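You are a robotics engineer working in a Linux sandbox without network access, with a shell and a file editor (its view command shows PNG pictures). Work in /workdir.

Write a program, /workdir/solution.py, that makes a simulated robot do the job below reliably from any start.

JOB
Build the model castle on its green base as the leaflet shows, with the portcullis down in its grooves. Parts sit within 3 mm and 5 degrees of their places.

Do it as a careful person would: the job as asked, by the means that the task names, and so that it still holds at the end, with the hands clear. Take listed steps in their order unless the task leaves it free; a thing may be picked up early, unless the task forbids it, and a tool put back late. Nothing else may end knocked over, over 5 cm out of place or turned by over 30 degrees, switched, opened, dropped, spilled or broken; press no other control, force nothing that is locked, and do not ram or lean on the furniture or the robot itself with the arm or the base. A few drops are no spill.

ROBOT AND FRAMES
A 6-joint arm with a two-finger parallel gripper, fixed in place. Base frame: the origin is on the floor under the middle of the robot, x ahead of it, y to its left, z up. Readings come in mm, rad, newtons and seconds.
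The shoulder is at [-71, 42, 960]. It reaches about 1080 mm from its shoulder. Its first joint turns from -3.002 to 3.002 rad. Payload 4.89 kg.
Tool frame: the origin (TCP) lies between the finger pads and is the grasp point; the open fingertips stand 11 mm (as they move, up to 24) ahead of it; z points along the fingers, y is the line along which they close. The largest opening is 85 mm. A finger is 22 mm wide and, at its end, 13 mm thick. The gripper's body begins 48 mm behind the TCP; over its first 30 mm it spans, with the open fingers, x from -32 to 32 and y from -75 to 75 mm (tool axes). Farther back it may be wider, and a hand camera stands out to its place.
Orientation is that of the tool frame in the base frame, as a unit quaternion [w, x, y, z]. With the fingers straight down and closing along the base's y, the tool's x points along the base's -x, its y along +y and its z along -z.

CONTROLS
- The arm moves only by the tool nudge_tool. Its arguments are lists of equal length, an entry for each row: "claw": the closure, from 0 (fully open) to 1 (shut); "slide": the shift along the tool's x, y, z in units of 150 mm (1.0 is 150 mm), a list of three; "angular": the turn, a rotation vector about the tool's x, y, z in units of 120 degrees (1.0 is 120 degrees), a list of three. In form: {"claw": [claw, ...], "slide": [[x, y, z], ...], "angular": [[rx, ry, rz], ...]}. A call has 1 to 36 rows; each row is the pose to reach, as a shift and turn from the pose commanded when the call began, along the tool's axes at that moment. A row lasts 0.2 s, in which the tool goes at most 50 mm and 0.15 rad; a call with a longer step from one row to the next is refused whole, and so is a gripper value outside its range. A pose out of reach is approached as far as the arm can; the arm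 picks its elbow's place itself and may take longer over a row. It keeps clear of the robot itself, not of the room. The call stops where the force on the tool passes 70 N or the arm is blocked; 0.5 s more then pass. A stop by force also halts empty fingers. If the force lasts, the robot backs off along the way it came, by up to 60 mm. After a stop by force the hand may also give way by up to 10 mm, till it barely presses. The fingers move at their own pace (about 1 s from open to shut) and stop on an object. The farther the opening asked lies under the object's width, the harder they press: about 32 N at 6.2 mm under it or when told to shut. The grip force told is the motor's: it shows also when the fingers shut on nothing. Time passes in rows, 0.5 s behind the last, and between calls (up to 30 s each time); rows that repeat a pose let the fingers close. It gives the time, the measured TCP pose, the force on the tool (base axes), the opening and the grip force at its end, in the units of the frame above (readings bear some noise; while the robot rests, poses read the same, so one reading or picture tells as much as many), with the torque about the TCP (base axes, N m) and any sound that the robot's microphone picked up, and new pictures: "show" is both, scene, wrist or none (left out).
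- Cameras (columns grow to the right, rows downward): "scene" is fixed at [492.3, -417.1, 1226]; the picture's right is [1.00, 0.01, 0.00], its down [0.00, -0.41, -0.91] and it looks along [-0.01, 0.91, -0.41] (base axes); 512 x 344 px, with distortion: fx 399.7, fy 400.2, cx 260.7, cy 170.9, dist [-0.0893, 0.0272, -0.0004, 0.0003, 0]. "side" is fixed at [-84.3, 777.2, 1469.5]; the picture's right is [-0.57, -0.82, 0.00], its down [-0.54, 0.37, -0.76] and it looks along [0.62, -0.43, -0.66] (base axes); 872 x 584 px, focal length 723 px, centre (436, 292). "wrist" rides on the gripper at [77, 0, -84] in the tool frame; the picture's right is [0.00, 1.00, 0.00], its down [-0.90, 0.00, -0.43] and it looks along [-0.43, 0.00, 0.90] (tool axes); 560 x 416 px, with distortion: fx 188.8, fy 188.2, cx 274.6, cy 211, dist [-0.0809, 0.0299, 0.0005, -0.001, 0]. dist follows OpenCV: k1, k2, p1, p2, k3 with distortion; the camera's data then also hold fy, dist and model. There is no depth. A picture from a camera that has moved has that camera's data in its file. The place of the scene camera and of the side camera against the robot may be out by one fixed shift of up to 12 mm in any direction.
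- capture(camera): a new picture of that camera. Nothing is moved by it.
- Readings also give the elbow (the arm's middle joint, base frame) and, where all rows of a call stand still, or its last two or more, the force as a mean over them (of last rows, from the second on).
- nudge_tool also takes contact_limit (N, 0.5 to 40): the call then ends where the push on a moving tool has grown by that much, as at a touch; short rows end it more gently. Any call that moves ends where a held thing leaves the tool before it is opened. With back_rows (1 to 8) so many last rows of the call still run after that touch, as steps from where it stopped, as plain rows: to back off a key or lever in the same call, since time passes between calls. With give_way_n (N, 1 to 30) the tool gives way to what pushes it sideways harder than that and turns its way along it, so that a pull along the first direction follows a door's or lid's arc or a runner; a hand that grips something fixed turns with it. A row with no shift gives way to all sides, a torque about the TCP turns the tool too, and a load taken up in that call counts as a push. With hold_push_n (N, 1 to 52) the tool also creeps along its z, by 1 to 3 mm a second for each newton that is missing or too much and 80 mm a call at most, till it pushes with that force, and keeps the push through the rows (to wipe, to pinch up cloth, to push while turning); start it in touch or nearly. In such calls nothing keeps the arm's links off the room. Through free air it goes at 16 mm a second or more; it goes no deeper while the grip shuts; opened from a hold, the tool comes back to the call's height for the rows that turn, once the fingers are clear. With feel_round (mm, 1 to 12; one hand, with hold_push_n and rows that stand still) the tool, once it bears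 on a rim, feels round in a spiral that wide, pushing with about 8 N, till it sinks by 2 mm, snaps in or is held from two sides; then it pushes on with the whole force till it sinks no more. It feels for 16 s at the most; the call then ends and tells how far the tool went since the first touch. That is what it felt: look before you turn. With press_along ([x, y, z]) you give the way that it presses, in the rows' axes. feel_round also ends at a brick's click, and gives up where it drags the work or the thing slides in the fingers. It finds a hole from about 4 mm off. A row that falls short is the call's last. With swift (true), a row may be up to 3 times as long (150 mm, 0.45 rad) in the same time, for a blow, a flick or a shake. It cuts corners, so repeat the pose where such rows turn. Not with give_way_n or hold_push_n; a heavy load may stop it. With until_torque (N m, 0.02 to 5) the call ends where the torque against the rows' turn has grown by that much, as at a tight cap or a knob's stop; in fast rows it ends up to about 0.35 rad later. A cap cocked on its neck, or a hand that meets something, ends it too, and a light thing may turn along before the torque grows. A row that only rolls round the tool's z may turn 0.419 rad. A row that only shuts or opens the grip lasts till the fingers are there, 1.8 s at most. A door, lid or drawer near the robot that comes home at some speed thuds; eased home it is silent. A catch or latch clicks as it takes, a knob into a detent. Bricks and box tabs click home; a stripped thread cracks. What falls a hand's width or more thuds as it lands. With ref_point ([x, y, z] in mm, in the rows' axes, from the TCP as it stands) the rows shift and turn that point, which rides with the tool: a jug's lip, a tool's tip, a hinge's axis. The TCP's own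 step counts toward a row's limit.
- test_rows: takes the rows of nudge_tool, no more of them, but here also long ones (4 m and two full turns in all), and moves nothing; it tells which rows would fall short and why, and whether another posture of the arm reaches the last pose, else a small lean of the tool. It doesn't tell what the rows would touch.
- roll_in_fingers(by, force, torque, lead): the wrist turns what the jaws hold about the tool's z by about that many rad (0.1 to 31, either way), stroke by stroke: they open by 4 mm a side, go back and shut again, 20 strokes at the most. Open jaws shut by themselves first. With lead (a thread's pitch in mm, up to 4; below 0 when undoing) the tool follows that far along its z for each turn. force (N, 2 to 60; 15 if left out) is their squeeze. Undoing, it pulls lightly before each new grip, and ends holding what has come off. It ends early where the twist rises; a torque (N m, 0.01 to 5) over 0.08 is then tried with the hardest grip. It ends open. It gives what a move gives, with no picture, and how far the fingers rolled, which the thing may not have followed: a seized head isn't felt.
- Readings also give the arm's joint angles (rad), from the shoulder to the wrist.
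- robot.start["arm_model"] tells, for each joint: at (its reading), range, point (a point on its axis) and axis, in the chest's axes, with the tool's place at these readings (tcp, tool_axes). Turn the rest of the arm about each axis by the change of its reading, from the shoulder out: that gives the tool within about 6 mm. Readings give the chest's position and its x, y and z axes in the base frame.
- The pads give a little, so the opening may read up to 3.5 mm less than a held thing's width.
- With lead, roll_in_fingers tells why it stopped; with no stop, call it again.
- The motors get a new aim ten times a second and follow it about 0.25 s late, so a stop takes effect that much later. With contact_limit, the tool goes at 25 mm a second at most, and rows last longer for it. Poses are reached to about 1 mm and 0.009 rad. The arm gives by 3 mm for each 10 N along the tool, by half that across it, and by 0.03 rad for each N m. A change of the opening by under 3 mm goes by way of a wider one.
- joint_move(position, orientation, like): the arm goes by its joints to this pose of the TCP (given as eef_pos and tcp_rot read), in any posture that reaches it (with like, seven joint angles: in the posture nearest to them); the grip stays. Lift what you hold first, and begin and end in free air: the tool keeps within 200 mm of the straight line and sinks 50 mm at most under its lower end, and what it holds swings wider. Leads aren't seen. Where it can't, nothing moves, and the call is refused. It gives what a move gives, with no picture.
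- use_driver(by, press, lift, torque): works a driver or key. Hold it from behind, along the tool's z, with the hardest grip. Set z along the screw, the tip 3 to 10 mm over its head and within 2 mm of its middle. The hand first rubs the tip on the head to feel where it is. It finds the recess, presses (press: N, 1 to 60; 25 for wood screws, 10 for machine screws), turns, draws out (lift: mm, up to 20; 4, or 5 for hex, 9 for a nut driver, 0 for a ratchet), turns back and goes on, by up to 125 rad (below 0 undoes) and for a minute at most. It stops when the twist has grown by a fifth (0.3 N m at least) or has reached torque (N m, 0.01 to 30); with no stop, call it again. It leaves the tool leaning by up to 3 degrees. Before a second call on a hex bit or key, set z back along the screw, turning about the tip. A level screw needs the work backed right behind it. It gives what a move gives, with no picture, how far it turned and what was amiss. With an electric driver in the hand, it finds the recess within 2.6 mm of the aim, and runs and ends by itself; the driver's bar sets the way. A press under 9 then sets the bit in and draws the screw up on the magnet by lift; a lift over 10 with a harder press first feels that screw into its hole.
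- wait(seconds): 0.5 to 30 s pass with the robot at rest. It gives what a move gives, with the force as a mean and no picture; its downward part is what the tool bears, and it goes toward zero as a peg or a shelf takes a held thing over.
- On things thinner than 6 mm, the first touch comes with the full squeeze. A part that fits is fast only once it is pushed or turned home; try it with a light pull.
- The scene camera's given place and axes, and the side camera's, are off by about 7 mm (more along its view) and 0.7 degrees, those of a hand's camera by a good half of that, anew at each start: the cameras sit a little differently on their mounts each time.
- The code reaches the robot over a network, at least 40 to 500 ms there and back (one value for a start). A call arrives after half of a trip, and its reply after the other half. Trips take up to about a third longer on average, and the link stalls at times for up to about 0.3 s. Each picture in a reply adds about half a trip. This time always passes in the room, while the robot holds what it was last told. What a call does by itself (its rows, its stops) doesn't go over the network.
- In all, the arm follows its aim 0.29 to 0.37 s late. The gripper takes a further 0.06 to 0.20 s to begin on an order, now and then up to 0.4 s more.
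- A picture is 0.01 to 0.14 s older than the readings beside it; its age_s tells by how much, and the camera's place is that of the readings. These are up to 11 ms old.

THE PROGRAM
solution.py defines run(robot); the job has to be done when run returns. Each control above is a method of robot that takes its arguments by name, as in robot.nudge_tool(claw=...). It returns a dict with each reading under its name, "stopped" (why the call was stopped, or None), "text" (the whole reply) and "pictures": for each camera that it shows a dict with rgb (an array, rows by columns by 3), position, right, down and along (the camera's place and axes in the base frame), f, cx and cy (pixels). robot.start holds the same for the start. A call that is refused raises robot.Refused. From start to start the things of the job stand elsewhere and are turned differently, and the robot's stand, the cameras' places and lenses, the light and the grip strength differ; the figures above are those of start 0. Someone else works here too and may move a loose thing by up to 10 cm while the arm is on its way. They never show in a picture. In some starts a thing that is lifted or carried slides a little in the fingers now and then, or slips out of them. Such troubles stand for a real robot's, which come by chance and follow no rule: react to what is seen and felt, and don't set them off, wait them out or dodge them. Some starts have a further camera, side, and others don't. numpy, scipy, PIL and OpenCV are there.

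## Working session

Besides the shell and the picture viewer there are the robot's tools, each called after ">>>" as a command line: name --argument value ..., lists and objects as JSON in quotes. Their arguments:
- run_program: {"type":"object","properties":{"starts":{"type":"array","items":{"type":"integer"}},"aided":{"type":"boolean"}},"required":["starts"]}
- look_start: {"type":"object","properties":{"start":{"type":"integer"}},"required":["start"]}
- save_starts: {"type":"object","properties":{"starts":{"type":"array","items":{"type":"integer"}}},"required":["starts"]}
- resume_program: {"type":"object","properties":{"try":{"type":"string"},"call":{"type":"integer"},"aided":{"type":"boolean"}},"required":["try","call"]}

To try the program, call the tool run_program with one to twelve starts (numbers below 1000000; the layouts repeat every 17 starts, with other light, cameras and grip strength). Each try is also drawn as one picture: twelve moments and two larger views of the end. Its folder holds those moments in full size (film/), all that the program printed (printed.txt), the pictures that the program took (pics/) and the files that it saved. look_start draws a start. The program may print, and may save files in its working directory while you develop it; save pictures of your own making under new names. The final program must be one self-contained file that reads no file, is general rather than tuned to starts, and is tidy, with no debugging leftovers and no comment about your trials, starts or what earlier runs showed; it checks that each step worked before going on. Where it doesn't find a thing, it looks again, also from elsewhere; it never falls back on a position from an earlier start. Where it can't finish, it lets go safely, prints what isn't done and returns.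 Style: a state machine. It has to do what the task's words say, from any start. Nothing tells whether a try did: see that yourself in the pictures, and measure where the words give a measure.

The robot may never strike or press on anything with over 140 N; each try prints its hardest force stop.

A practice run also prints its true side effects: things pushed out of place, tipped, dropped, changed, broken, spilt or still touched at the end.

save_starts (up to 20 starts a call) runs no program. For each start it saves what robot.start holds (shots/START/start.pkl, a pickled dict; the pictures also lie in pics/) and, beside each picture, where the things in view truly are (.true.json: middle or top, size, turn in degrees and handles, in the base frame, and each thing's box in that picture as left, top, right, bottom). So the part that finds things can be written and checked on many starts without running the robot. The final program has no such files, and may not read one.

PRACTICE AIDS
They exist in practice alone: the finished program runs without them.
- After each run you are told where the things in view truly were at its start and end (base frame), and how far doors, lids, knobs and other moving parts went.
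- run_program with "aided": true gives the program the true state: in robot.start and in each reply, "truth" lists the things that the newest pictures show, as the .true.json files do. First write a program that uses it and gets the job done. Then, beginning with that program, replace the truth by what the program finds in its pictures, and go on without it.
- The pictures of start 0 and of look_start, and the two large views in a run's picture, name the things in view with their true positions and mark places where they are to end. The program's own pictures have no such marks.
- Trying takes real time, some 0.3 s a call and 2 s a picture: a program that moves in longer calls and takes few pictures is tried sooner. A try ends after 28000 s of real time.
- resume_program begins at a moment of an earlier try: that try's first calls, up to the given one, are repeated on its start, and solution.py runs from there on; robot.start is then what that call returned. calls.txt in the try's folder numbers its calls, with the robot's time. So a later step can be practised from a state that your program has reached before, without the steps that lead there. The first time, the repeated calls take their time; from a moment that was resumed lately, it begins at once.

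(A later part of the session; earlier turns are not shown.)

```bash
cd /workdir/dev; cat src/45_hand.py src/50_base.py
```

```text
# ---------------------------------------------------------------- the hand and its camera

MAT_COLOUR = (-0.16, -0.19)


def tip_ahead(opening):
    """How far the fingertips stand ahead of the TCP."""
    return math.sqrt(57.5 ** 2 - (opening / 2 - 5.7) ** 2) - 33


def hand_blocks(opening):
    """The hand as convex blocks, each a half width along the tool's x and a profile in its y and z."""
    face, tip = opening / 2, tip_ahead(opening)
    swing = 0.7 - math.asin((face - 5.7) / 57.5)
    y, z = 30.6 + 31.7 * math.cos(swing - 0.12), -83.5 + 31.7 * math.sin(swing - 0.12)
    finger = [(11, [(face, tip), (face + 13, tip), (face + 13, tip - 38), (face, tip - 38)]),
              (13.5, [(face + 5, tip - 22), (face + 14, tip - 22), (face + 31, tip - 46), (face + 31, tip - 57), (face + 2, tip - 50)]),
              (19.5, [(face + 2, tip - 39), (face + 14, tip - 41), (20, -80), (6, -76)]),
              (11, [(face + 20, tip - 51), (face + 31, tip - 47), (y + 7, z + 4), (y + 7, z - 7), (30, -90)])]
    palm = [(32, [(-24, -56), (24, -56), (43, -80), (43, -150), (-43, -150), (-43, -80)])]
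    return [(half, np.array(profile) * [side, 1]) for half, profile in finger for side in (1, -1)] \
        + [(half, np.array(profile, float)) for half, profile in palm]


def hand_skin(opening):
    """Points over the hand, its camera and the arm's last link, in the tool's frame."""
    points = [(x, y, z) for x in (-64, -50, 50, 68, 85, 102) for y in (-18, 0, 18) for z in (-72, -95, -118)]
    points += [(50 * math.cos(a), 50 * math.sin(a), z) for a in np.arange(12) * math.pi / 6 for z in (-140, -175, -210)]
    for half, profile in hand_blocks(opening):
        rim = np.vstack([profile] + [along_line(a, b, 6)[0][:, :2] for a, b in
                                     zip(np.c_[profile, profile[:, 0] * 0], np.roll(np.c_[profile, profile[:, 0] * 0], 1, 0))])
        points += [(x, y, z) for x in np.linspace(-half, half, 5) for y, z in rim if z > -115]
    return np.array(points, float)


def bareness(tones, colours):
    """How surely each pixel shows a bare surface: smooth, and of one of these colours."""
    tones = blur(tones, 1.1)
    miss = np.full(tones.shape[:2], 9, np.float32)
    for colour in colours:
        miss = np.minimum(miss, np.hypot(tones[..., 1] - colour[0], 0.7 * (tones[..., 2] - colour[1])))
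    ripple = np.sqrt(blur((tones[..., 0] - blur(tones[..., 0], 1.5)) ** 2, 1.5))
    return np.clip((0.13 - miss) / 0.05, 0, 1) * np.clip((0.03 - ripple) / 0.018, 0, 1)


class Camera:
    """The hand camera. Its mount is known roughly at first, and exactly once it is calibrated."""

    def __init__(self, arm):
        self.arm, self.white, self.bare = arm, np.zeros(3, np.float32), []
        self.nominal = self.mount = inverse(arm.pose) @ View(arm.reply["pictures"]["wrist"]).pose

    def view(self, reply):
        """The hand camera's picture in a reply, with the hand masked out."""
        view = View(reply["pictures"]["wrist"])
        view.tool = pose(reply["eef_pos"], view.pose[:3, :3] @ self.nominal[:3, :3].T)
        view.pose = view.tool @ self.mount
        for half, profile in hand_blocks(reply["grip_width"]):
            profile = np.maximum(profile, [-99, -100])
            rim = np.vstack([profile + (np.roll(profile, 1, 0) - profile) * t for t in (0, 0.33, 0.67)])
            pixels = view.project(apply(view.tool, [(x, y, z) for x in (-half, 0, half) for y, z in rim]))
            cv2.fillConvexPoly(view.clear, cv2.convexHull(np.clip(pixels, -2000, 2000).astype(np.int32)), 0)
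        view.tones -= self.white
        view.free = bareness(view.tones, self.bare)
        margin = 17 if self.mount is self.nominal else 7
        view.clear = cv2.erode(view.clear, np.ones((margin, margin), np.uint8))
        return view

    def learn_colours(self, views, base):
        """Takes the base's pegs as white, and the colour round the base as the table's."""
        def colour(points):
            pixels = [view.project(apply(base.pose, points)) for view in views]
            return np.median(np.vstack([sample(v.tones, p)[v.shows(p)] for v, p in zip(views, pixels)]), axis=0)
        white = colour([(x + d, y, PLATE + 7) for x in (-85, 85) for y in (-60, 60) for d in (-2, 0, 2)])
        table = colour([(x, y, 0) for x in range(-200, 201, 8) for y in range(-90, 180, 8) if abs(x) > 140 or y > 115])
        self.white, self.bare = self.white + white, [(table - white)[1:], MAT_COLOUR]

    def look(self, *goals, **options):
        """Moves through the goals (or stays), and takes a picture at rest."""
        if not self.arm.move(*(goals or [self.arm.pose]), rest=2, show="wrist", **options):
            self.arm.move(self.arm.pose, rest=1, show="wrist")
        return self.view(self.arm.reply)


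# ---------------------------------------------------------------- finding the base, and calibrating on it

TABLE_GUESS = 740.0


def greenness(tones):
    return 0.25 * tones[..., 2] - 0.8 * tones[..., 1]


def find_base(views, around, span, step):
    """The pose at which the lawn's pattern best matches the views, and the match (1 is perfect)."""
    chart = Chart(upright(*around), (-span - 170,) * 2, (span + 170,) * 2, step)
    window = Chart(np.eye(4), (-170, -170), (170, 170), step)
    maps = [chart.flatten(view, view.tones, PLATE) for view in views]
    green = sum((greenness(tones) - np.median(greenness(view.tones))) * shown for (tones, shown), view in zip(maps, views))
    green = np.clip(green / (sum(shown for _, shown in maps) + 1e-3), 0.05, 0.4)
    best = (-1.0, None)
    for yaw in np.arange(-180, 180, 1.5 * step) * DEG:
        x, y, _ = (window.places(window.all_cells()) @ rotation(UP * yaw)).transpose(2, 0, 1)
        lawn = (abs(x) < 115) & (abs(y) < 90) & ((abs(x) > 85) | (abs(y) > 60)) & ((abs(x) > 16) | (y > 0))
        area = (abs(x) < 135) & (abs(y) < 110)
        pattern = ((lawn - lawn[area].mean()) * area).astype(np.float32)
        match, mean, square = (cv2.matchTemplate(image, kernel, cv2.TM_CCORR) for image, kernel in
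                               ((green, pattern / np.linalg.norm(pattern)), (green, np.float32(area)), (green ** 2, np.float32(area))))
        _, score, _, cell = cv2.minMaxLoc(match / np.sqrt(np.maximum(square - mean ** 2 / area.sum(), 0) + 1e-3 * area.sum()))
        best = max(best, (score, upright(*(chart.places(cell) + [170, 170, 0]), yaw)), key=lambda pair: pair[0])
    return best[1], best[0]


def texture(tones, shown, scale):
    """The pattern at one scale, freed of shadows; at coarse scales that of the lawn."""
    image = greenness(tones) if scale > 2.5 else tones[..., 0]
    image = blur(image * shown, scale) / (blur(shown, scale) + 1e-3) - blur(image * shown, 3 * scale) / (blur(shown, 3 * scale) + 1e-3)
    return image / np.sqrt(blur(image ** 2 * shown, 10) / (blur(shown, 10) + 1e-3) + 1e-5)


def calibrate(camera, views, base):
    """Adjusts the camera's mount and the base's height till the lawn and yard look the same in all views.

    Returns how alike they then look (1 is perfect).
    """
    likeness = 0.0
    for scale in (6, 6, 4, 4, 3, 3, 2, 2, 1.4, 1.4, 1, 1, 1):
        chart = Chart(base.pose, (-112, -87), (112, 87), 1.0)
        points = chart.places(chart.all_cells(), PLATE)
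        flat = clearance(BASE.table, apply(inverse(base.pose), points.reshape(-1, 3)) + 4 * UP) > 3.9
        flat = cv2.erode(np.float32(flat.reshape(points.shape[:2])), np.ones((5, 5), np.uint8))
        maps = [chart.flatten(view, view.tones, PLATE) for view in views]
        images = np.array([texture(tones, shown, scale) for tones, shown in maps])
        weights = np.array([cv2.erode(shown, np.ones((7, 7), np.uint8)) * flat for _, shown in maps])
        shares = weights / (weights.sum(0) + 1e-3)
        mean = (images * shares).sum(0)
        dy, dx = ((np.gradient(images, axis=axis) * shares).sum(0) for axis in (1, 2))
        rise = np.dstack([dx, dy, 0 * dx]) @ base.pose[:3, :3].T
        jacobian = []
        for view in views:
            ray = points - view.eye
            across = rise - UP * ((rise * ray).sum(-1) / ray[..., 2])[..., None]
            jacobian.append(np.dstack([across @ view.pose[:3, :3], np.cross(ray, across) @ view.pose[:3, :3] / 200, -across[..., 2]]))
        jacobian = np.array(jacobian)
        jacobian -= (jacobian * shares[..., None]).sum(0)
        rows = (jacobian * weights[..., None]).reshape(-1, 7)
        step = np.linalg.solve(rows.T @ rows + 20 / scale ** 2 * np.eye(7), rows.T @ (images - mean).ravel())
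        camera.mount = camera.mount @ pose(step[:3], rotation(step[3:6] / 200))
        base.pose = shifted(base.pose, UP * step[6])
        for view in views:
            view.pose = view.tool @ camera.mount
        likeness = float((mean ** 2 * weights).sum() / (images ** 2 * weights).sum())
    return likeness
```

```bash
cd /workdir/dev; cat src/55_find.py src/60_scene.py; cat dbg.py t13.py e_head.py e2.py dev_log.py
```

```text
# ---------------------------------------------------------------- finding parts

# For each material: its chroma (with the pegs as white) and how far it may be from that.
COLOURS = {"pale": (0.02, 0.03, 0.13), "slate": (0.05, 0.06, 0.14), "stone": (0.10, 0.12, 0.18), "wood": (0.36, 0.42, 0.25),
           "dark": (0.45, 0.33, 0.25), "brown": (0.58, 0.26, 0.25), "red": (1.4, 0.25, 0.95), "blue": (-0.6, -0.7, 0.5),
           "gold": (0.2, 0.3, 1.5), "lawn": (-0.1, 0.6, 0.6)}


def colour_match(thing, views, others=()):
    """How much of the thing's visible surface has the colour it should, with each material counting."""
    points, normals = thing.skin, thing.shape.skin_normal @ thing.pose[:3, :3].T
    wanted = np.array([COLOURS[m] for m in thing.shape.skin_material])
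    seen, right = np.zeros((2, len(points)))
    for view in views:
        shown = ((unit(view.eye - points) * normals).sum(1) > 0.3) & in_sight(view, points + 0.5 * normals, [thing, *others])
        pixels = view.project(points)
        chroma = np.mean([sample(view.tones, pixels + d) for d in ((0.7, 0.7), (-0.7, 0.7), (0.7, -0.7), (-0.7, -0.7))], 0)[:, 1:]
        seen += shown
        right += shown * (np.linalg.norm(chroma - wanted[:, :2], axis=1) < wanted[:, 2])
    groups = [thing.shape.skin_material == m for m in set(thing.shape.skin_material)]
    return float(sum(right[g].sum() / math.sqrt(seen[g].sum() + 1) for g in groups)
                 / (sum(seen[g].sum() / math.sqrt(seen[g].sum() + 1) for g in groups) + 1))


def best_views(thing, views, count=5):
    """The nearest views that show most of the thing."""
    points = thing.skin[::7]
    shown = [view for view in views if view.shows(view.project(points)).mean() > 0.6]
    return sorted(shown, key=lambda view: np.linalg.norm(view.eye - thing.middle))[:count]


def template(shape, rest):
    """What a resting shape should leave on the charts: (kind of plane, height, points, values) for each."""
    points, ways, weights = shape.edges(apply(inverse(rest), (0.1, 0.2, 5000)))
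    points, ways = apply(rest, points), ways @ rest[:3, :3].T
    weights = weights * np.hypot(ways[:, 0], ways[:, 1]) ** 2 * np.where(points[:, 2] < 1.5, 0.25, 1)
    heights = (np.round(points[:, 2] / 3) * 3).astype(int)
    levels = sorted(set(heights), key=lambda h: -weights[heights == h].sum())[:3]
    values = -weights * np.exp(2j * np.arctan2(ways[:, 1], ways[:, 0])) / weights[np.isin(heights, levels)].sum()
    terms = [(edge_plane, h, points[heights == h], values[heights == h]) for h in levels]
    span = np.arange(-shape.reach - 35, shape.reach + 35, 2.0)
    for height in (6, 6 * round(apply(rest, shape.corners)[:, 2].max() * 0.11)):
        grid = np.array([(x, y, height) for x in span for y in span])
        distance = clearance(shape.hull, apply(inverse(rest), grid))
        inside, ring = distance < -0.5, (distance > 4) & (distance < 10)
        values = 0.2 * (inside / max(inside.sum(), 1) - ring / max(ring.sum(), 1))
        terms.append((filled_plane, height, grid[inside | ring], values[inside | ring]))
    return terms


class Scan:
    """Scores every place and turn of a shape against what several views show of the table."""

    def __init__(self, chart, views):
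        self.chart, self.views, self.spectra = chart, views, {}
        self.size = tuple(next_fast_len(n + 40) for n in chart.size[::-1])

    def spectrum(self, kind, height):
        if (kind, height) not in self.spectra:
            plane = blur(kind(self.chart, self.views, height), 0.7)
            plane = plane if plane.ndim == 2 else plane[..., 0] + np.complex64(1j) * plane[..., 1]
            self.spectra[kind, height] = fft2(plane, self.size)
        return self.spectra[kind, height]

    def peaks(self, terms, yaws, count, allowed):
        """The poses at which a template scores best, with their scores."""
        best, best_yaw = np.zeros((2, *allowed.shape), np.float32)
        for yaw in yaws:
            product = 0
            for kind, height, points, values in terms:
                cells = np.round(apply(upright(0, 0, 0, yaw), points)[:, :2] / self.chart.step).astype(int)
                kernel = np.zeros(self.size, np.complex64)
                np.add.at(kernel, (cells[:, 1], cells[:, 0]), values * np.exp(2j * yaw * (kind is edge_plane)))
                product = product + self.spectrum(kind, height) * fft2(kernel).conj()
            score = ifft2(product).real[:best.shape[0], :best.shape[1]] * allowed
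            best_yaw[score > best] = yaw
            best = np.maximum(best, score)
        found = []
        for _ in range(count):
            _, score, _, cell = cv2.minMaxLoc(best)
            found.append((pose(self.chart.places(cell), self.chart.origin[:3, :3]) @ upright(0, 0, 0, best_yaw[cell[::-1]]), score))
            cv2.circle(best, cell, round(16 / self.chart.step), 0, -1)
        return found

    def leaflets(self):
        """The leaflets that stand behind the chart's middle, found by their lower right corners."""
        points = np.array([(x, y, 0.0) for x in range(-190, 30, 2) for y in range(-12, 26, 2)])
        x, y, _ = points.T
        zones = [(x < -2) & (y > 2), (x < -2) & (y < -2), (x > -25) & (x < -2) & (y > 2), (x > 6) & (y > 2)]
        values = sum(sign * zone / zone.sum() for sign, zone in zip((0.6, -0.6, 0.4, -0.4), zones))
        allowed = self.chart.all_cells()[..., 1] > 0.5 * self.chart.size[1]
        found = []
        for place, score in self.peaks([(filled_plane, 0, points, values)], np.arange(-14, 15, 1.5) * DEG, 8, allowed):
            board = Thing(LEAFLET, place)
            agreement = fit(board, self.views, widths=(4, 3, 2, 1)) if score > 0.45 else 0
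            log("leaflet", apply(inverse(self.chart.origin), board.pose[:3, 3]).round(), round(score, 2), round(agreement, 2))
            if agreement > 0.55 and all(gap(board.pose, other.pose) > 400 for other in found):
                found.append(board)
        return found

    def parts(self, shape, count, known, rests=(np.eye(4),)):
        """Up to count things of this shape, apart from the known things, in any of these resting poses."""
        allowed = distance_to(relief(self.chart, known) > 1, self.chart) > 3
        ranked = []
        for rest in rests:
            period = shape.turn if tilt(rest) < 0.01 else 2 * math.pi
            yaws = np.linspace(0, period, max(1, round(period * shape.reach / 3.5)), endpoint=False)
            for place, score in self.peaks(template(shape, rest), yaws, count + 5, allowed):
                thing = Thing(shape, place @ rest)
                views = best_views(thing, self.views)
                if score > 0.2 and fit(thing, views, known) > 0.45 and colour_match(thing, views, known) > 0.4:
                    merit = refit(thing, views, known) + 0.2 * colour_match(thing, views, known) + 0.2 * score
                    ranked.append((merit, thing))
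        found = []
        for merit, thing in sorted(ranked, key=lambda pair: -pair[0]):
            if merit > 0.88 and len(found) < count and not any(overlap(thing, other) for other in [*known, *found]):
                found.append(thing)
            log("  ", shape.name, round(merit, 2), thing.pose[:3, 3].round(), thing in found, quiet=True)
        return found


def refit(thing, views, others):
    """Fits a resting thing, also trying the poses that its rows of merlons could be mistaken for."""
    starts = [thing.pose]
    if thing.shape in (LONG_WALL, SHORT_WALL, LINTEL, PIER):
        starts += [thing.pose @ upright(x, 0, 0) for x in (-13, -6, 6, 13)]
    if thing.shape is PIER:
        starts += [thing.pose @ upright(x, 0, 0, math.pi) for x in (-8, 0, 8)]
    if thing.shape is BATTLEMENT:
        starts += [thing.pose @ upright(0, 0, 0, a * DEG) for a in (15, 30)]
    return best_fit(thing, starts, views, others)


def overlap(thing, other):
    """Whether two things would have to reach into each other."""
    return any(clearance(a.shape.hull, apply(inverse(a.pose), b.skin)).min() < -3 for a, b in ((thing, other), (other, thing))) \
        if np.linalg.norm(thing.middle - other.middle) < thing.shape.reach + other.shape.reach else False


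# ---------------------------------------------------------------- what is known of the table

FINDING_ORDER = (CONE, SHORT_DRUM, TURRET, TALL_DRUM, KEEP, PORTCULLIS, BATTLEMENT, ROOF, LINTEL, LONG_WALL, PIER, SHORT_WALL)


class Scene:
    """The base with what is built on it, the loose parts, and everything that is to be left alone."""

    def __init__(self, base):
        self.base, self.slots = base, castle_plan()
        self.loose, self.fixed, self.holder = [], [], None
        self.chart = Chart(base.pose, (-520, -180), (400, 460), 2.0)
        self.table = base.pose[2, 3]
        self.clutter = np.zeros(self.chart.size[::-1], np.float32)  # heights of things that belong to no model
        self.table_top = np.zeros(self.chart.size[::-1], bool)

    @property
    def built(self):
        return [slot.part for slot in self.slots if slot.part]

    @property
    def things(self):
        return [self.base, *self.built, *self.loose, *self.fixed]

    def place_of(self, slot):
        return self.base.pose @ slot.seat

    def missing(self, shape, held=None):
        """How many parts of this shape are neither built in nor found."""
        return sum(slot.shape is shape and not slot.part for slot in self.slots) \
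            - sum(part.shape is shape for part in self.loose + ([held] if held else []))

    def find_missing(self, scan):
        """Looks for all missing parts in the scan."""
        for shape in FINDING_ORDER:
            if shape is PORTCULLIS and self.missing(shape):
                for both in scan.parts(PORTCULLIS_IN_HOLDER, 1, [t for t in self.things if t is not self.holder]):
                    self.fixed = [t for t in self.fixed if t is not self.holder]
                    self.holder = Thing(HOLDER, both.pose)
                    self.fixed.append(self.holder)
                    self.loose.append(Thing(PORTCULLIS, both.pose))
            elif self.missing(shape):
                self.loose += scan.parts(shape, self.missing(shape), self.things)

    def map_the_rest(self, views):
        """Maps the table's top and the things on it that no model explains."""
        levels = np.arange(2, 82, 8)
        filled = np.array([filled_plane(self.chart, views, height) > 0.6 for height in levels])
        known = distance_to(relief(self.chart, self.things) > 1, self.chart) < 8
        count, labels, boxes, _ = cv2.connectedComponentsWithStats(
            cv2.morphologyEx(np.uint8(filled[0] & ~known), cv2.MORPH_OPEN, np.ones((4, 4), np.uint8)))
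        heights = np.cumprod(filled, axis=0).sum(0) * 8.0
        self.clutter[:], self.table_top[:] = 0, True
        for label in range(1, count):
            blob = labels == label
            if boxes[label, cv2.CC_STAT_AREA] * self.chart.step ** 2 > 9000:
                self.table_top[blob] = False
            elif heights[blob].max() > 24:
                self.clutter[blob] = heights[blob].max()

    def heights(self, chart, without=None):
        """The height of everything over each cell of a chart."""
        clutter = sample(self.clutter, self.chart.cells(chart.places(chart.all_cells())))
        return np.maximum(relief(chart, [t for t in self.things if t is not without]), clutter)


from lib import *
import pickle,glob,json,time
class FakeRobot:
    def __init__(s,start): s.start=start
def mkcam(start): return Camera(Arm(FakeRobot(start)))
def overlay(view,things,others=(),half=50,z=4,at=None,gamma=.75):
    u,v=view.project(things[0].middle if at is None else at)
    M=np.array([[z,0,-(u-half)*z],[0,z,-(v-half)*z]])
    rgb=view.rgb if hasattr(view,'rgb') else tones2rgb(view.tones)
    im=cv2.warpAffine(rgb[...,::-1].copy(),M,(int(2*half*z),int(2*half*z)),flags=cv2.INTER_CUBIC)
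    im=(255*(im/255.)**gamma).astype(np.uint8)
    for t in things:
        p=edge_profiles(t,view,[o for o in list(others)+list(things) if o is not t])[0]
        for q in view.project(p)@M[:,:2].T+M[:,2]: cv2.circle(im,tuple(np.round(q*4).astype(int).tolist()),4,(255,0,255),-1,cv2.LINE_AA,2)
    return im
def tones2rgb(t):
    g=t[...,0]-t[...,1]/7.5+t[...,2]/6
    return np.clip(np.exp(np.dstack([g+t[...,1]/2.5,g,g-t[...,2]/2]))-12,0,255).astype(np.uint8)
def sheet(ims,n,out='/workdir/v/a.png'):
    ims=list(ims)
    while len(ims)%n: ims.append(ims[0]*0)
    cv2.imwrite(out,np.vstack([np.hstack(ims[i:i+n]) for i in range(0,len(ims),n)]))
def load(s,run='009'):
    import os
    L=pickle.load(open(f'/workdir/runs/{run}_start{s}/log.pkl','rb'));cam=mkcam(L[0][1]);f=f'/workdir/dev/c_{run}_{s}.pkl'
    def mk(r): v=cam.view(r);v.rgb=r['pictures']['wrist']['rgb'];return v
    if not os.path.exists(f):
        V=[mk(r) for t,r in L if t=='cal'];tr=L[0][1]['truth'][0]
        b=Thing(BASE,upright(*tr['centre'][:2],740,tr['yaw']*DEG));calibrate(cam,V,b);fit(b,V);pickle.dump((cam.mount,b.pose),open(f,'wb'))
    cam.mount,p=pickle.load(open(f,'rb'))
    cam.learn_colours([mk(r) for t,r in L if t=='cal'],Thing(BASE,p))
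    return L,cam,Thing(BASE,p),[mk(r) for t,r in L if t=='sur'],[mk(r) for t,r in L if t in('cal','high')]
from dbg import *
import sys,lib
lib._OUT.extend([sys.stdout,open('/tmp/all%s.txt'%sys.argv[1],'w')])
for s in sys.argv[1:]:
    L,cam,b,V,C=load(int(s));print('==',s);t0=time.time()
    S=Scene(b);sc=Scan(S.chart,V);S.fixed+=sc.leaflets();S.find_missing(sc);S.map_the_rest(V)
    e=[]
    for t in L[0][1]['truth'][1:]:
        p=min(S.loose,key=lambda p:np.linalg.norm(p.pose[:2,3]-t['centre'][:2]));d=np.linalg.norm(p.pose[:2,3]-t['centre'][:2])
        a=wrap(heading(p.pose)-t['yaw']*DEG,p.shape.turn)/DEG if p.shape.turn else 0
        if d>1.2 or abs(a)>1.5 or p.shape.name.split()[0] not in t['name']: e.append((t['name'],p.shape.name,round(d,1),round(a,1)))
    print(len(S.loose),[(h.name,S.missing(h)) for h in FINDING_ORDER if S.missing(h)],e,round(time.time()-t0))
    h=S.heights(S.chart);im=cv2.applyColorMap(np.clip(h*2.5,0,255).astype(np.uint8),cv2.COLORMAP_TURBO);im[h==0]=0;im[~S.table_top&(h==0)]=90;cv2.imwrite(f'/tmp/h{s}.png',im[::-1])
import pickle, sys
class Spy:
    def __init__(s, robot):
        s.r = robot; s.start = robot.start; s.Refused = robot.Refused; s.log = []; s.tag = ''; s.n = 0
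        s.out = open('out.txt', 'w')
    def say(s, *a):
        print(*a, file=s.out, flush=True)
    def __getattr__(s, name):
        def call(**kw):
            r = getattr(s.r, name)(**kw); s.n += 1
            if r.get('pictures'): s.log.append((s.tag, r))
            return r
        return call
    def save(s): pickle.dump(s.log, open('log.pkl', 'wb'))
def within_reach(tool):
    while posture(tool)[0] > MAX_STRETCH - 10:
        tool = shifted(tool, -5 * unit((tool[:3, 3] - FIRST_AXIS) * [1, 1, 0]))
    return tool
def run(robot):
    r=Spy(robot);a=Arm(r);say=r.say;cam=Camera(a);r.log.append(('start',robot.start))
    p,sc=find_base([View(robot.start['pictures']['scene'])],(450,150,740),600,5);say(p[:3,3],heading(p)/DEG,sc)
    def at(tag,u,v,h,dy,pitch=0,roll=0):
        r.tag=tag
        t=downward(apply(p,(u,v,h)),heading(p)+(dy-90)*DEG)@pose(axes=rotation(np.array([roll,pitch,0])*DEG))
        t=within_reach(t)
        if not reachable(t): say('unreach',tag,u,v,dy,posture(t)[:3]);return
        v=cam.look(t)
        if a.stopped: say('STOP')
        return v
    v=at('high',0,0,260,0)
    p,sc=find_base([v],p[:3,3],80,2);say(p[:3,3],heading(p)/DEG,sc)
    V=[at('cal',*c) for c in [(0,-20,110,150,20),(-20,-20,125,120),(-20,20,110,60),(0,0,110,0,0,22),(0,30,125,0),(0,0,110,0,0,-22),(20,20,110,-60),(20,-20,125,-120)]]
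    V=[v for v in V if v]
    b=Thing(BASE,p);lk=calibrate(cam,V,b);say(lk,fit(b,V,widths=(3,2.5,1.5,.9)),b.pose[:3,3],heading(b.pose)/DEG);p=b.pose
    for u in range(390,-400,-85): at('sur',u,0,170,-90)
    for u in range(-500,280,85): at('sur',u,190,170,90)
    r.save()
_OUT=[]
def log(*a, quiet=False):
    if not _OUT: _OUT.extend([open('out.txt','w'),open('all.txt','w')])
    for f in _OUT[quiet:]: print(*a, file=f, flush=True)
```

View /workdir/start0/pics/000_side.png

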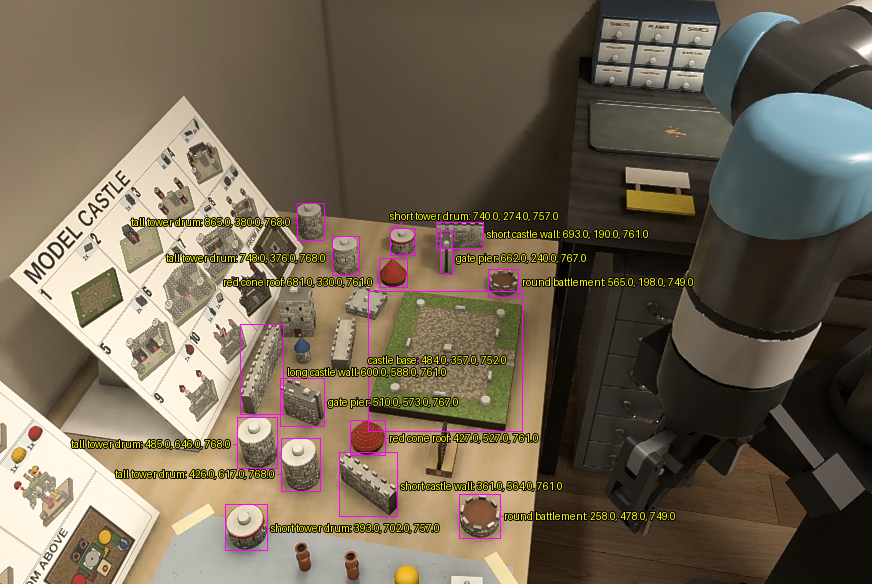

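View /workdir/start0/pics/000_scene.png

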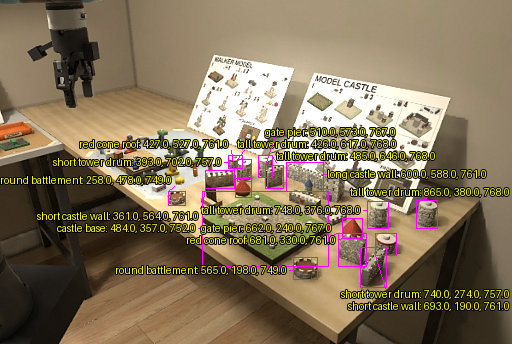

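```bash
cd /workdir; ls . runs v shots 2>/dev/null | head -120; ls runs/009_start18 runs/009_start18/* | head -40; df -h /workdir | tail -1
```

```text
.:
dev
pics
runs
shots
solution.py
start0
v

runs:
002_start1
003_start0
004_start0
005_start0
006_start0
006_start2
006_start6
007_start2
008_start0
009_start18
009_start19
009_start23
009_start24
009_start25
009_start29
009_start30
009_start31
009_start32

shots:
0
1
10
11
12
13
14
15
16
2
3
4
5
6
7
8
9

v:
a.png
b.png
c.png
d.png
leaf.png
sides0.png
sides1.png
runs/009_start18/calls.txt
runs/009_start18/film.png
runs/009_start18/log.pkl
runs/009_start18/out.txt
runs/009_start18/printed.txt
runs/009_start18/solution.py

runs/009_start18:
calls.txt
film
film.png
log.pkl
out.txt
pics
printed.txt
solution.py

runs/009_start18/film:
00_0s.png
01_11s.png
02_17s.png
03_28s.png
04_37s.png
05_43s.png
06_49s.png
07_56s.png
08_61s.png
09_74s.png
10_80s.png
11_82s.png

runs/009_start18/pics:
000_scene.json
000_scene.png
000_side.json
000_side.png
000_wrist.json
000_wrist.png
001_wrist.json
001_wrist.png
/dev/vda        252G  2.0G   80G   3% /
```

View /workdir/v/leaf.png

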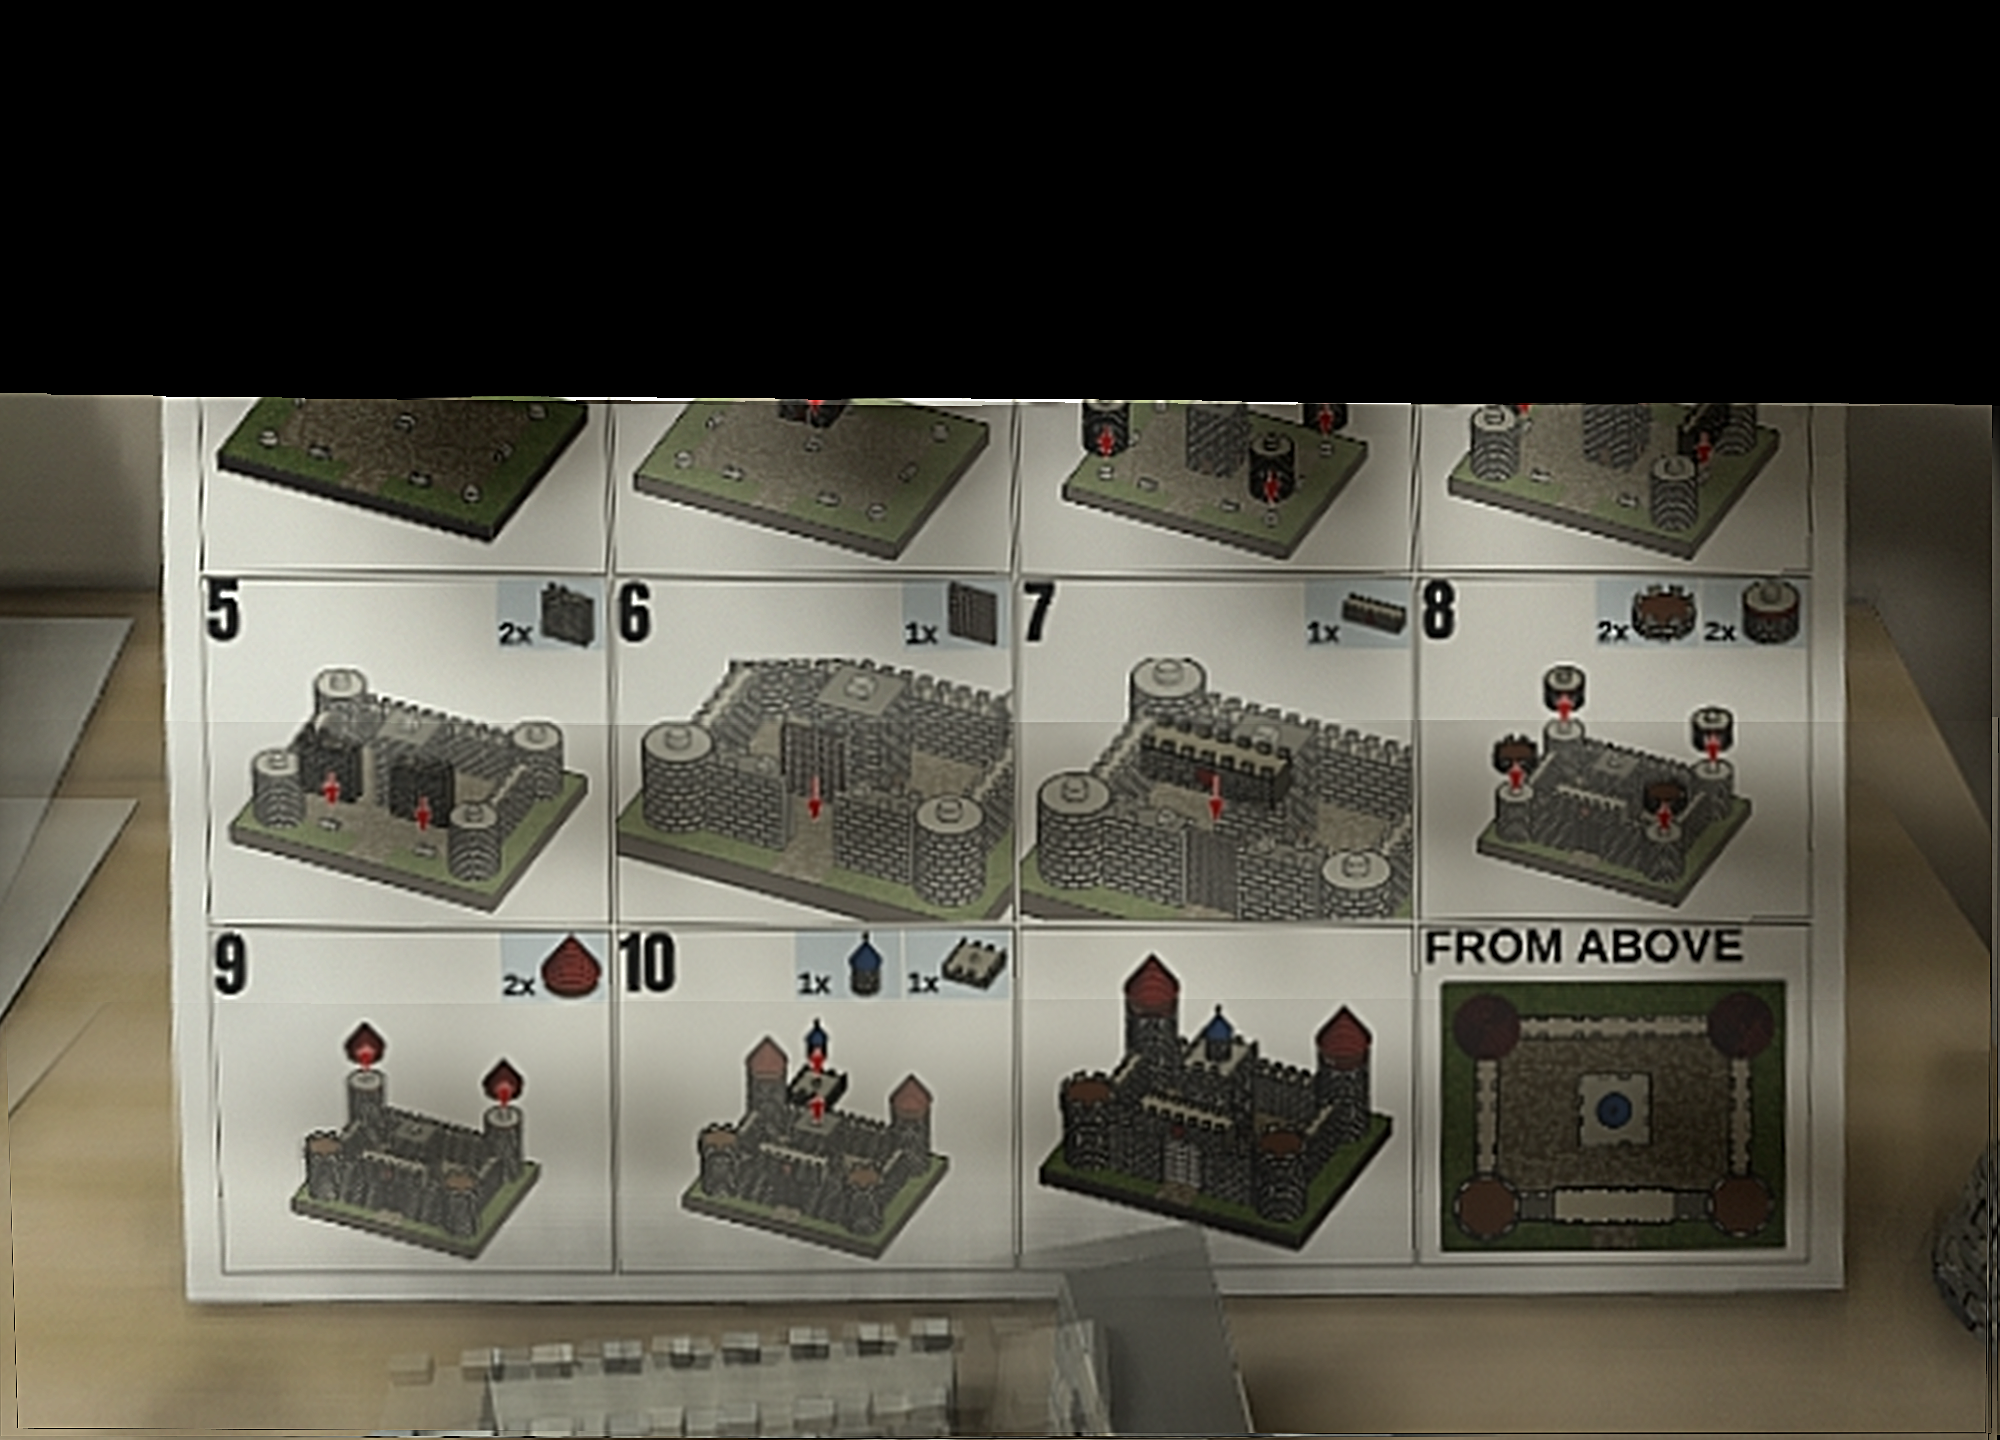

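```bash
cd /workdir; cat runs/008_start0/out.txt | head -70; cat runs/009_start18/printed.txt; cat runs/009_start18/calls.txt | head -30; cat shots/0/pics/*side*.true.json | head -c 1500
```

```text
5 at [-0.1 -0.1 -0.4] F [ 0.1  0.1 -0.3] T [-0.03, -0.01, -0.01] w 60.4 0.1 None 7.7 
7 closed [-0.2 -0.1 -0.4] F [-0.1  0.6 -0.4] T [-0.02, -0.01, 0.01] w 39.3 31.7 None 10.6 time: 10.6
eef_pos: [425.8, 616.9, 778.6]
tcp_rot: [0.0, -0.383, 0.924, 0.001]
ft_force: [-0.1, 0.6, -0.4]
mean force: [-0.02, 0.12, 0.05]
wrist_torque: [-0.02, -0.01, 0.01]
grip_width: 39.3
grasp_force: 31.7
joint angles: [0.846, 0.773, 0.0, 1.466, 2.239, 1.569, 0.063]
elbow: [249.4, 224.8, 1262.6]
joints allow a turn about the tool's z of: [2.967, -2.967]
chest position: [0.0, -0.2, 959.9]
chest axes: [[1.0, 0.0, 0.0], [0.0, 1.0, 0.0], [0.0, 0.0, 1.0]]
9 up [  0.5   0.5 120.3] F [ 0.8  0.9 -0.9] T [0.0, 0.0, 0.0] w 39.3 31.2 None 13.2 
17 hover (0, 0) [ 0.   0.  10.3] F [ 0.1  1.  -1. ] T [-0.01, -0.03, 0.03] w 39.3 31.5 None 22.3 
18   down [0.5 0.  0. ] F [ 0.9 -0.3  0.1] T [-0.03, -0.02, 0.02] w 39.3 30.9 stopped in row 7: the force on the tool changed by as much as was asked; the commanded pose now lies on the row's line, as far along as the tool got 24.6 time: 24.6
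eef_pos: [382.0, 374.7, 796.6]
tcp_rot: [0.0, -0.383, 0.924, 0.001]
ft_force: [0.9, -0.3, 0.1]
wrist_torque: [-0.03, -0.02, 0.02]
grip_width: 39.3
grasp_force: 30.9
joint angles: [0.586, 0.356, 0.0, 2.166, 2.522, 1.569, -0.199]
elbow: [179.0, 88.4, 1360.8]
joints allow a turn about the tool's z of: [3.142, -2.793]
chest position: [0.0, -0.2, 959.9]
chest axes: [[1.0, 0.0, 0.0], [0.0, 1.0, 0.0], [0.0, 0.0, 1.0]]
stopped in row 7: the force on the tool changed by as much as was asked; the commanded pose now lies on the row's line, as far along as the tool got
19   wait [0.5 0.  0. ] F [0.6 0.7 0.1] T [0.02, 0.0, 0.0] w 39.3 31.7 None 25.7 
20   push [0.5 0.  0. ] F [0.  0.4 1.1] T [0.01, 0.0, -0.02] w 39.3 31.1 stopped in row 5: the force on the tool changed by as much as was asked; the commanded pose now lies on the row's line, as far along as the tool got 27.7 time: 27.7
eef_pos: [382.0, 374.7, 796.6]
tcp_rot: [0.0, -0.383, 0.924, 0.001]
ft_force: [0.0, 0.4, 1.1]
wrist_torque: [0.01, 0.0, -0.02]
grip_width: 39.3
grasp_force: 31.1
joint angles: [0.586, 0.356, 0.0, 2.166, 2.522, 1.569, -0.199]
elbow: [179.0, 88.4, 1360.8]
joints allow a turn about the tool's z of: [3.142, -2.793]
chest position: [0.0, -0.2, 959.9]
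chest axes: [[1.0, 0.0, 0.0], [0.0, 1.0, 0.0], [0.0, 0.0, 1.0]]
stopped in row 5: the force on the tool changed by as much as was asked; the commanded pose now lies on the row's line, as far along as the tool got
22   up [ 0.1 -0.2 15.7] F [-0.4  0.2 -0.3] T [-0.02, -0.01, 0.0] w 39.3 31.2 None 30.4 
23 hover (1.5, 0) [ 1.4 -0.1 10.4] F [-0.2  0.2 -0.1] T [0.04, 0.03, -0.01] w 39.3 30.6 None 31.5 
24   down [ 2.2 -0.3  7. ] F [-0.6  0.   0.9] T [0.02, -0.01, -0.01] w 39.3 30.7 stopped in row 5: the force on the tool changed by as much as was asked; the commanded pose now lies on the row's line, as far along as the tool got 33.0 
25   wait [ 2.2 -0.3  7. ] F [-0.1 -0.1  0.4] T [0.01, 0.01, -0.05] w 39.3 31.2 None 34.1 
26   up [ 1.9  0.1 22.8] F [-0.1 -0.2  0. ] T [0.01, 0.02, -0.02] w 39.3 31.9 None 35.7 
28 hover (-1.5, 0) [-1.3  0.1 10. ] F [ 0.   0.3 -0.6] T [-0.02, 0.02, -0.01] w 39.3 31.7 None 37.7 
29   down [-0.5 -0.2  4.8] F [ 1.2  0.6 -1.9] T [0.02, -0.03, 0.04] w 39.3 31.7 stopped in row 6: the force on the tool changed by as much as was asked; the commanded pose now lies on the row's line, as far along as the tool got 39.4 
30   wait [-0.8 -0.1  5.3] F [1.6 0.4 0.5] T [0.01, -0.1, 0.03] w 39.3 30.8 None 40.5 
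31   up [-1.6 -0.2 20.7] F [ 0.9 -0.8 -0.6] T [0.0, -0.01, 0.02] w 39.3 31.4 None 42.1 
34 hover (0, 1.5) [-0.1  1.9  9.7] F [ 0.7 -0.7 -1.1] T [0.0, 0.0, -0.01] w 39.3 31.9 None 45.1 
35   down [0.  2.  7.1] F [0.8 0.3 0.1] T [0.01, -0.05, 0.0] w 39.3 31.1 stopped in row 4: the force on the tool changed by as much as was asked; the commanded pose now lies on the row's line, as far along as the tool got 46.5 
36   wait [0.  2.  7.1] F [0.5 0.8 0. ] T [0.01, 0.0, 0.03] w 39.3 31.7 None 47.6 
37   up [-0.3  1.7 22.9] F [ 0.4  0.8 -0.8] T [-0.02, -0.01, 0.01] w 39.3 31.5 None 49.2 
39 hover (0, -1.5) [ 0.  -1.3  9.4] F [-0.4 -0.5 -0.1] T [0.0, 0.0, -0.01] w 39.3 31.2 None 51.2 
40   down [-0.1 -0.7  0.1] F [-1.6  0.6 -0.7] T [0.02, -0.03, -0.02] w 39.3 30.8 stopped in row 7: the force on the tool changed by as much as was asked; the commanded pose now lies on the row's line, as far along as the tool got 53.3 
41   wait [-0.1 -0.8  0.1] F [ 0.   2.3 -0.3] T [0.07, -0.01, -0.01] w 39.3 31.3 None 54.4 
42   up [ 0.  -1.4 15.9] F [ 0.2 -0.5 -0.8] T [0.01, -0.03, 0.01] w 39.3 31.1 None 56.1 
43 hover (3, 0) [ 3.  -0.2  9.8] F [-0.4 -0.4 -0.9] T [-0.01, -0.01, 0.02] w 39.3 31.9 None 57.2 
44   down [ 2.6 -0.2  7. ] F [ 0.1  0.6 -0.4] T [-0.01, -0.01, 0.01] w 39.3 31.1 stopped in row 4: the force on the tool changed by as much as was asked; the commanded pose now lies on the row's line, as far along as the tool got 58.6 
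45   wait [ 2.6 -0.2  7. ] F [ 0.2  0.5 -0.4] T [-0.03, 0.01, 0.03] w 39.3 32.1 None 59.7 
46   up [ 2.4 -0.5 22.8] F [ 0.1  0.4 -1.3] T [-0.02, 0.02, -0.03] w 39.3 31.2 None 61.2 
52 hover (-3, 0) [-3.5 -0.7  9.8] F [ 0.3  0.1 -0.1] T [-0.03, 0.0, -0.04] w 39.3 31.5 None 67.3 
53   down [-3.8 -0.7  7.2] F [-0.2  0.7 -0.4] T [-0.02, 0.02, 0.01] w 39.3 31.0 stopped in row 4: the force on the tool changed by as much as was asked; the commanded pose now lies on the row's line, as far along as the tool got 68.7 
54   wait [-3.8 -0.7  7.2] F [-0.3  0.3 -0.4] T [0.04, -0.02, -0.02] w 39.3 31.1 None 69.8 
55   up [-3.1 -0.6 23.5] F [-0.5 -0.5 -0.6] T [-0.01, -0.02, -0.01] w 39.3 31.3 None 71.4 
58 hover (0, 3) [0.3 3.2 9.7] F [ 0.7  0.  -1.1] T [0.0, -0.03, -0.03] w 39.3 32.0 None 74.4 
59   down [0.3 3.1 7. ] F [ 0.2 -0.2  0. ] T [-0.02, -0.01, 0.01] w 39.3 31.4 stopped in row 5: the force on the tool changed by as much as was asked; the commanded pose now lies on the row's line, as far along as the tool got 76.0 
1 3.4 s nudge_tool
2 10.1 s nudge_tool
3 12.8 s nudge_tool
4 16.1 s nudge_tool
5 19.7 s nudge_tool
6 21.9 s nudge_tool
7 24.2 s nudge_tool
8 27.8 s nudge_tool
9 31.1 s nudge_tool
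10 36.5 s nudge_tool
11 38.6 s nudge_tool
12 40.7 s nudge_tool
13 42.8 s nudge_tool
14 44.9 s nudge_tool
15 47.0 s nudge_tool
16 49.0 s nudge_tool
17 51.1 s nudge_tool
18 53.2 s nudge_tool
19 55.4 s nudge_tool
20 60.9 s nudge_tool
21 62.9 s nudge_tool
22 65.0 s nudge_tool
23 67.1 s nudge_tool
24 69.2 s nudge_tool
25 71.3 s nudge_tool
26 73.4 s nudge_tool
27 75.5 s nudge_tool
28 77.6 s nudge_tool
29 79.7 s nudge_tool
30 81.8 s nudge_tool
{"time_s": 0.0, "things": [{"name": "castle base", "centre": [484.0, 357.0, 752.0], "size": [230.0, 180.0, 25.0], "yaw": -45.0, "tilt": 0, "foot_top_z": [740.0, 765.0], "box": [368, 291, 522, 431]}, {"name": "tall tower drum", "centre": [426.0, 617.0, 768.0], "size": [40.0, 40.0, 57.0], "yaw": 33.0, "tilt": 0, "foot_top_z": [740.0, 797.0], "box": [281, 438, 320, 491]}, {"name": "tall tower drum", "centre": [485.0, 646.0, 768.0], "size": [40.0, 40.0, 57.0], "yaw": 38.0, "tilt": 0, "foot_top_z": [740.0, 797.0], "box": [237, 417, 277, 468]}, {"name": "tall tower drum", "centre": [748.0, 376.0, 768.0], "size": [40.0, 40.0, 57.0], "yaw": -28.0, "tilt": 0, "foot_top_z": [740.0, 797.0], "box": [332, 236, 359, 275]}, {"name": "tall tower drum", "centre": [865.0, 380.0, 768.0], "size": [40.0, 40.0, 57.0], "yaw": -141.0, "tilt": 0, "foot_top_z": [740.0, 797.0], "box": [297, 203, 324, 240]}, {"name": "short tower drum", "centre": [393.0, 702.0, 757.0], "size": [40.0, 40.0, 35.0], "yaw": 90.0, "tilt": 0, "foot_top_z": [740.0, 775.0], "box": [225, 504, 267, 550]}, {"name": "red cone roof", "centre": [427.0, 527.0, 761.0], "size": [44.0, 44.0, 43.0], "yaw": 54.0, "tilt": 0, "foot_top_z": [740.0, 783.0], "box": [350, 420, 385, 455]}, {"name": "round battlement", "centre": [258.0, 478.0, 749.0], "size": [45.0, 45.0, 19.0], "yaw": 45.0, "tilt": 0, "foot_top_z":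 [740.0, 759.0], "box": [459, 494, 500, 538]}, {"name": "short castle wall", "centre": [361.0, 564.0, 761.0], "size": [78.0, 14.0, 42.
```

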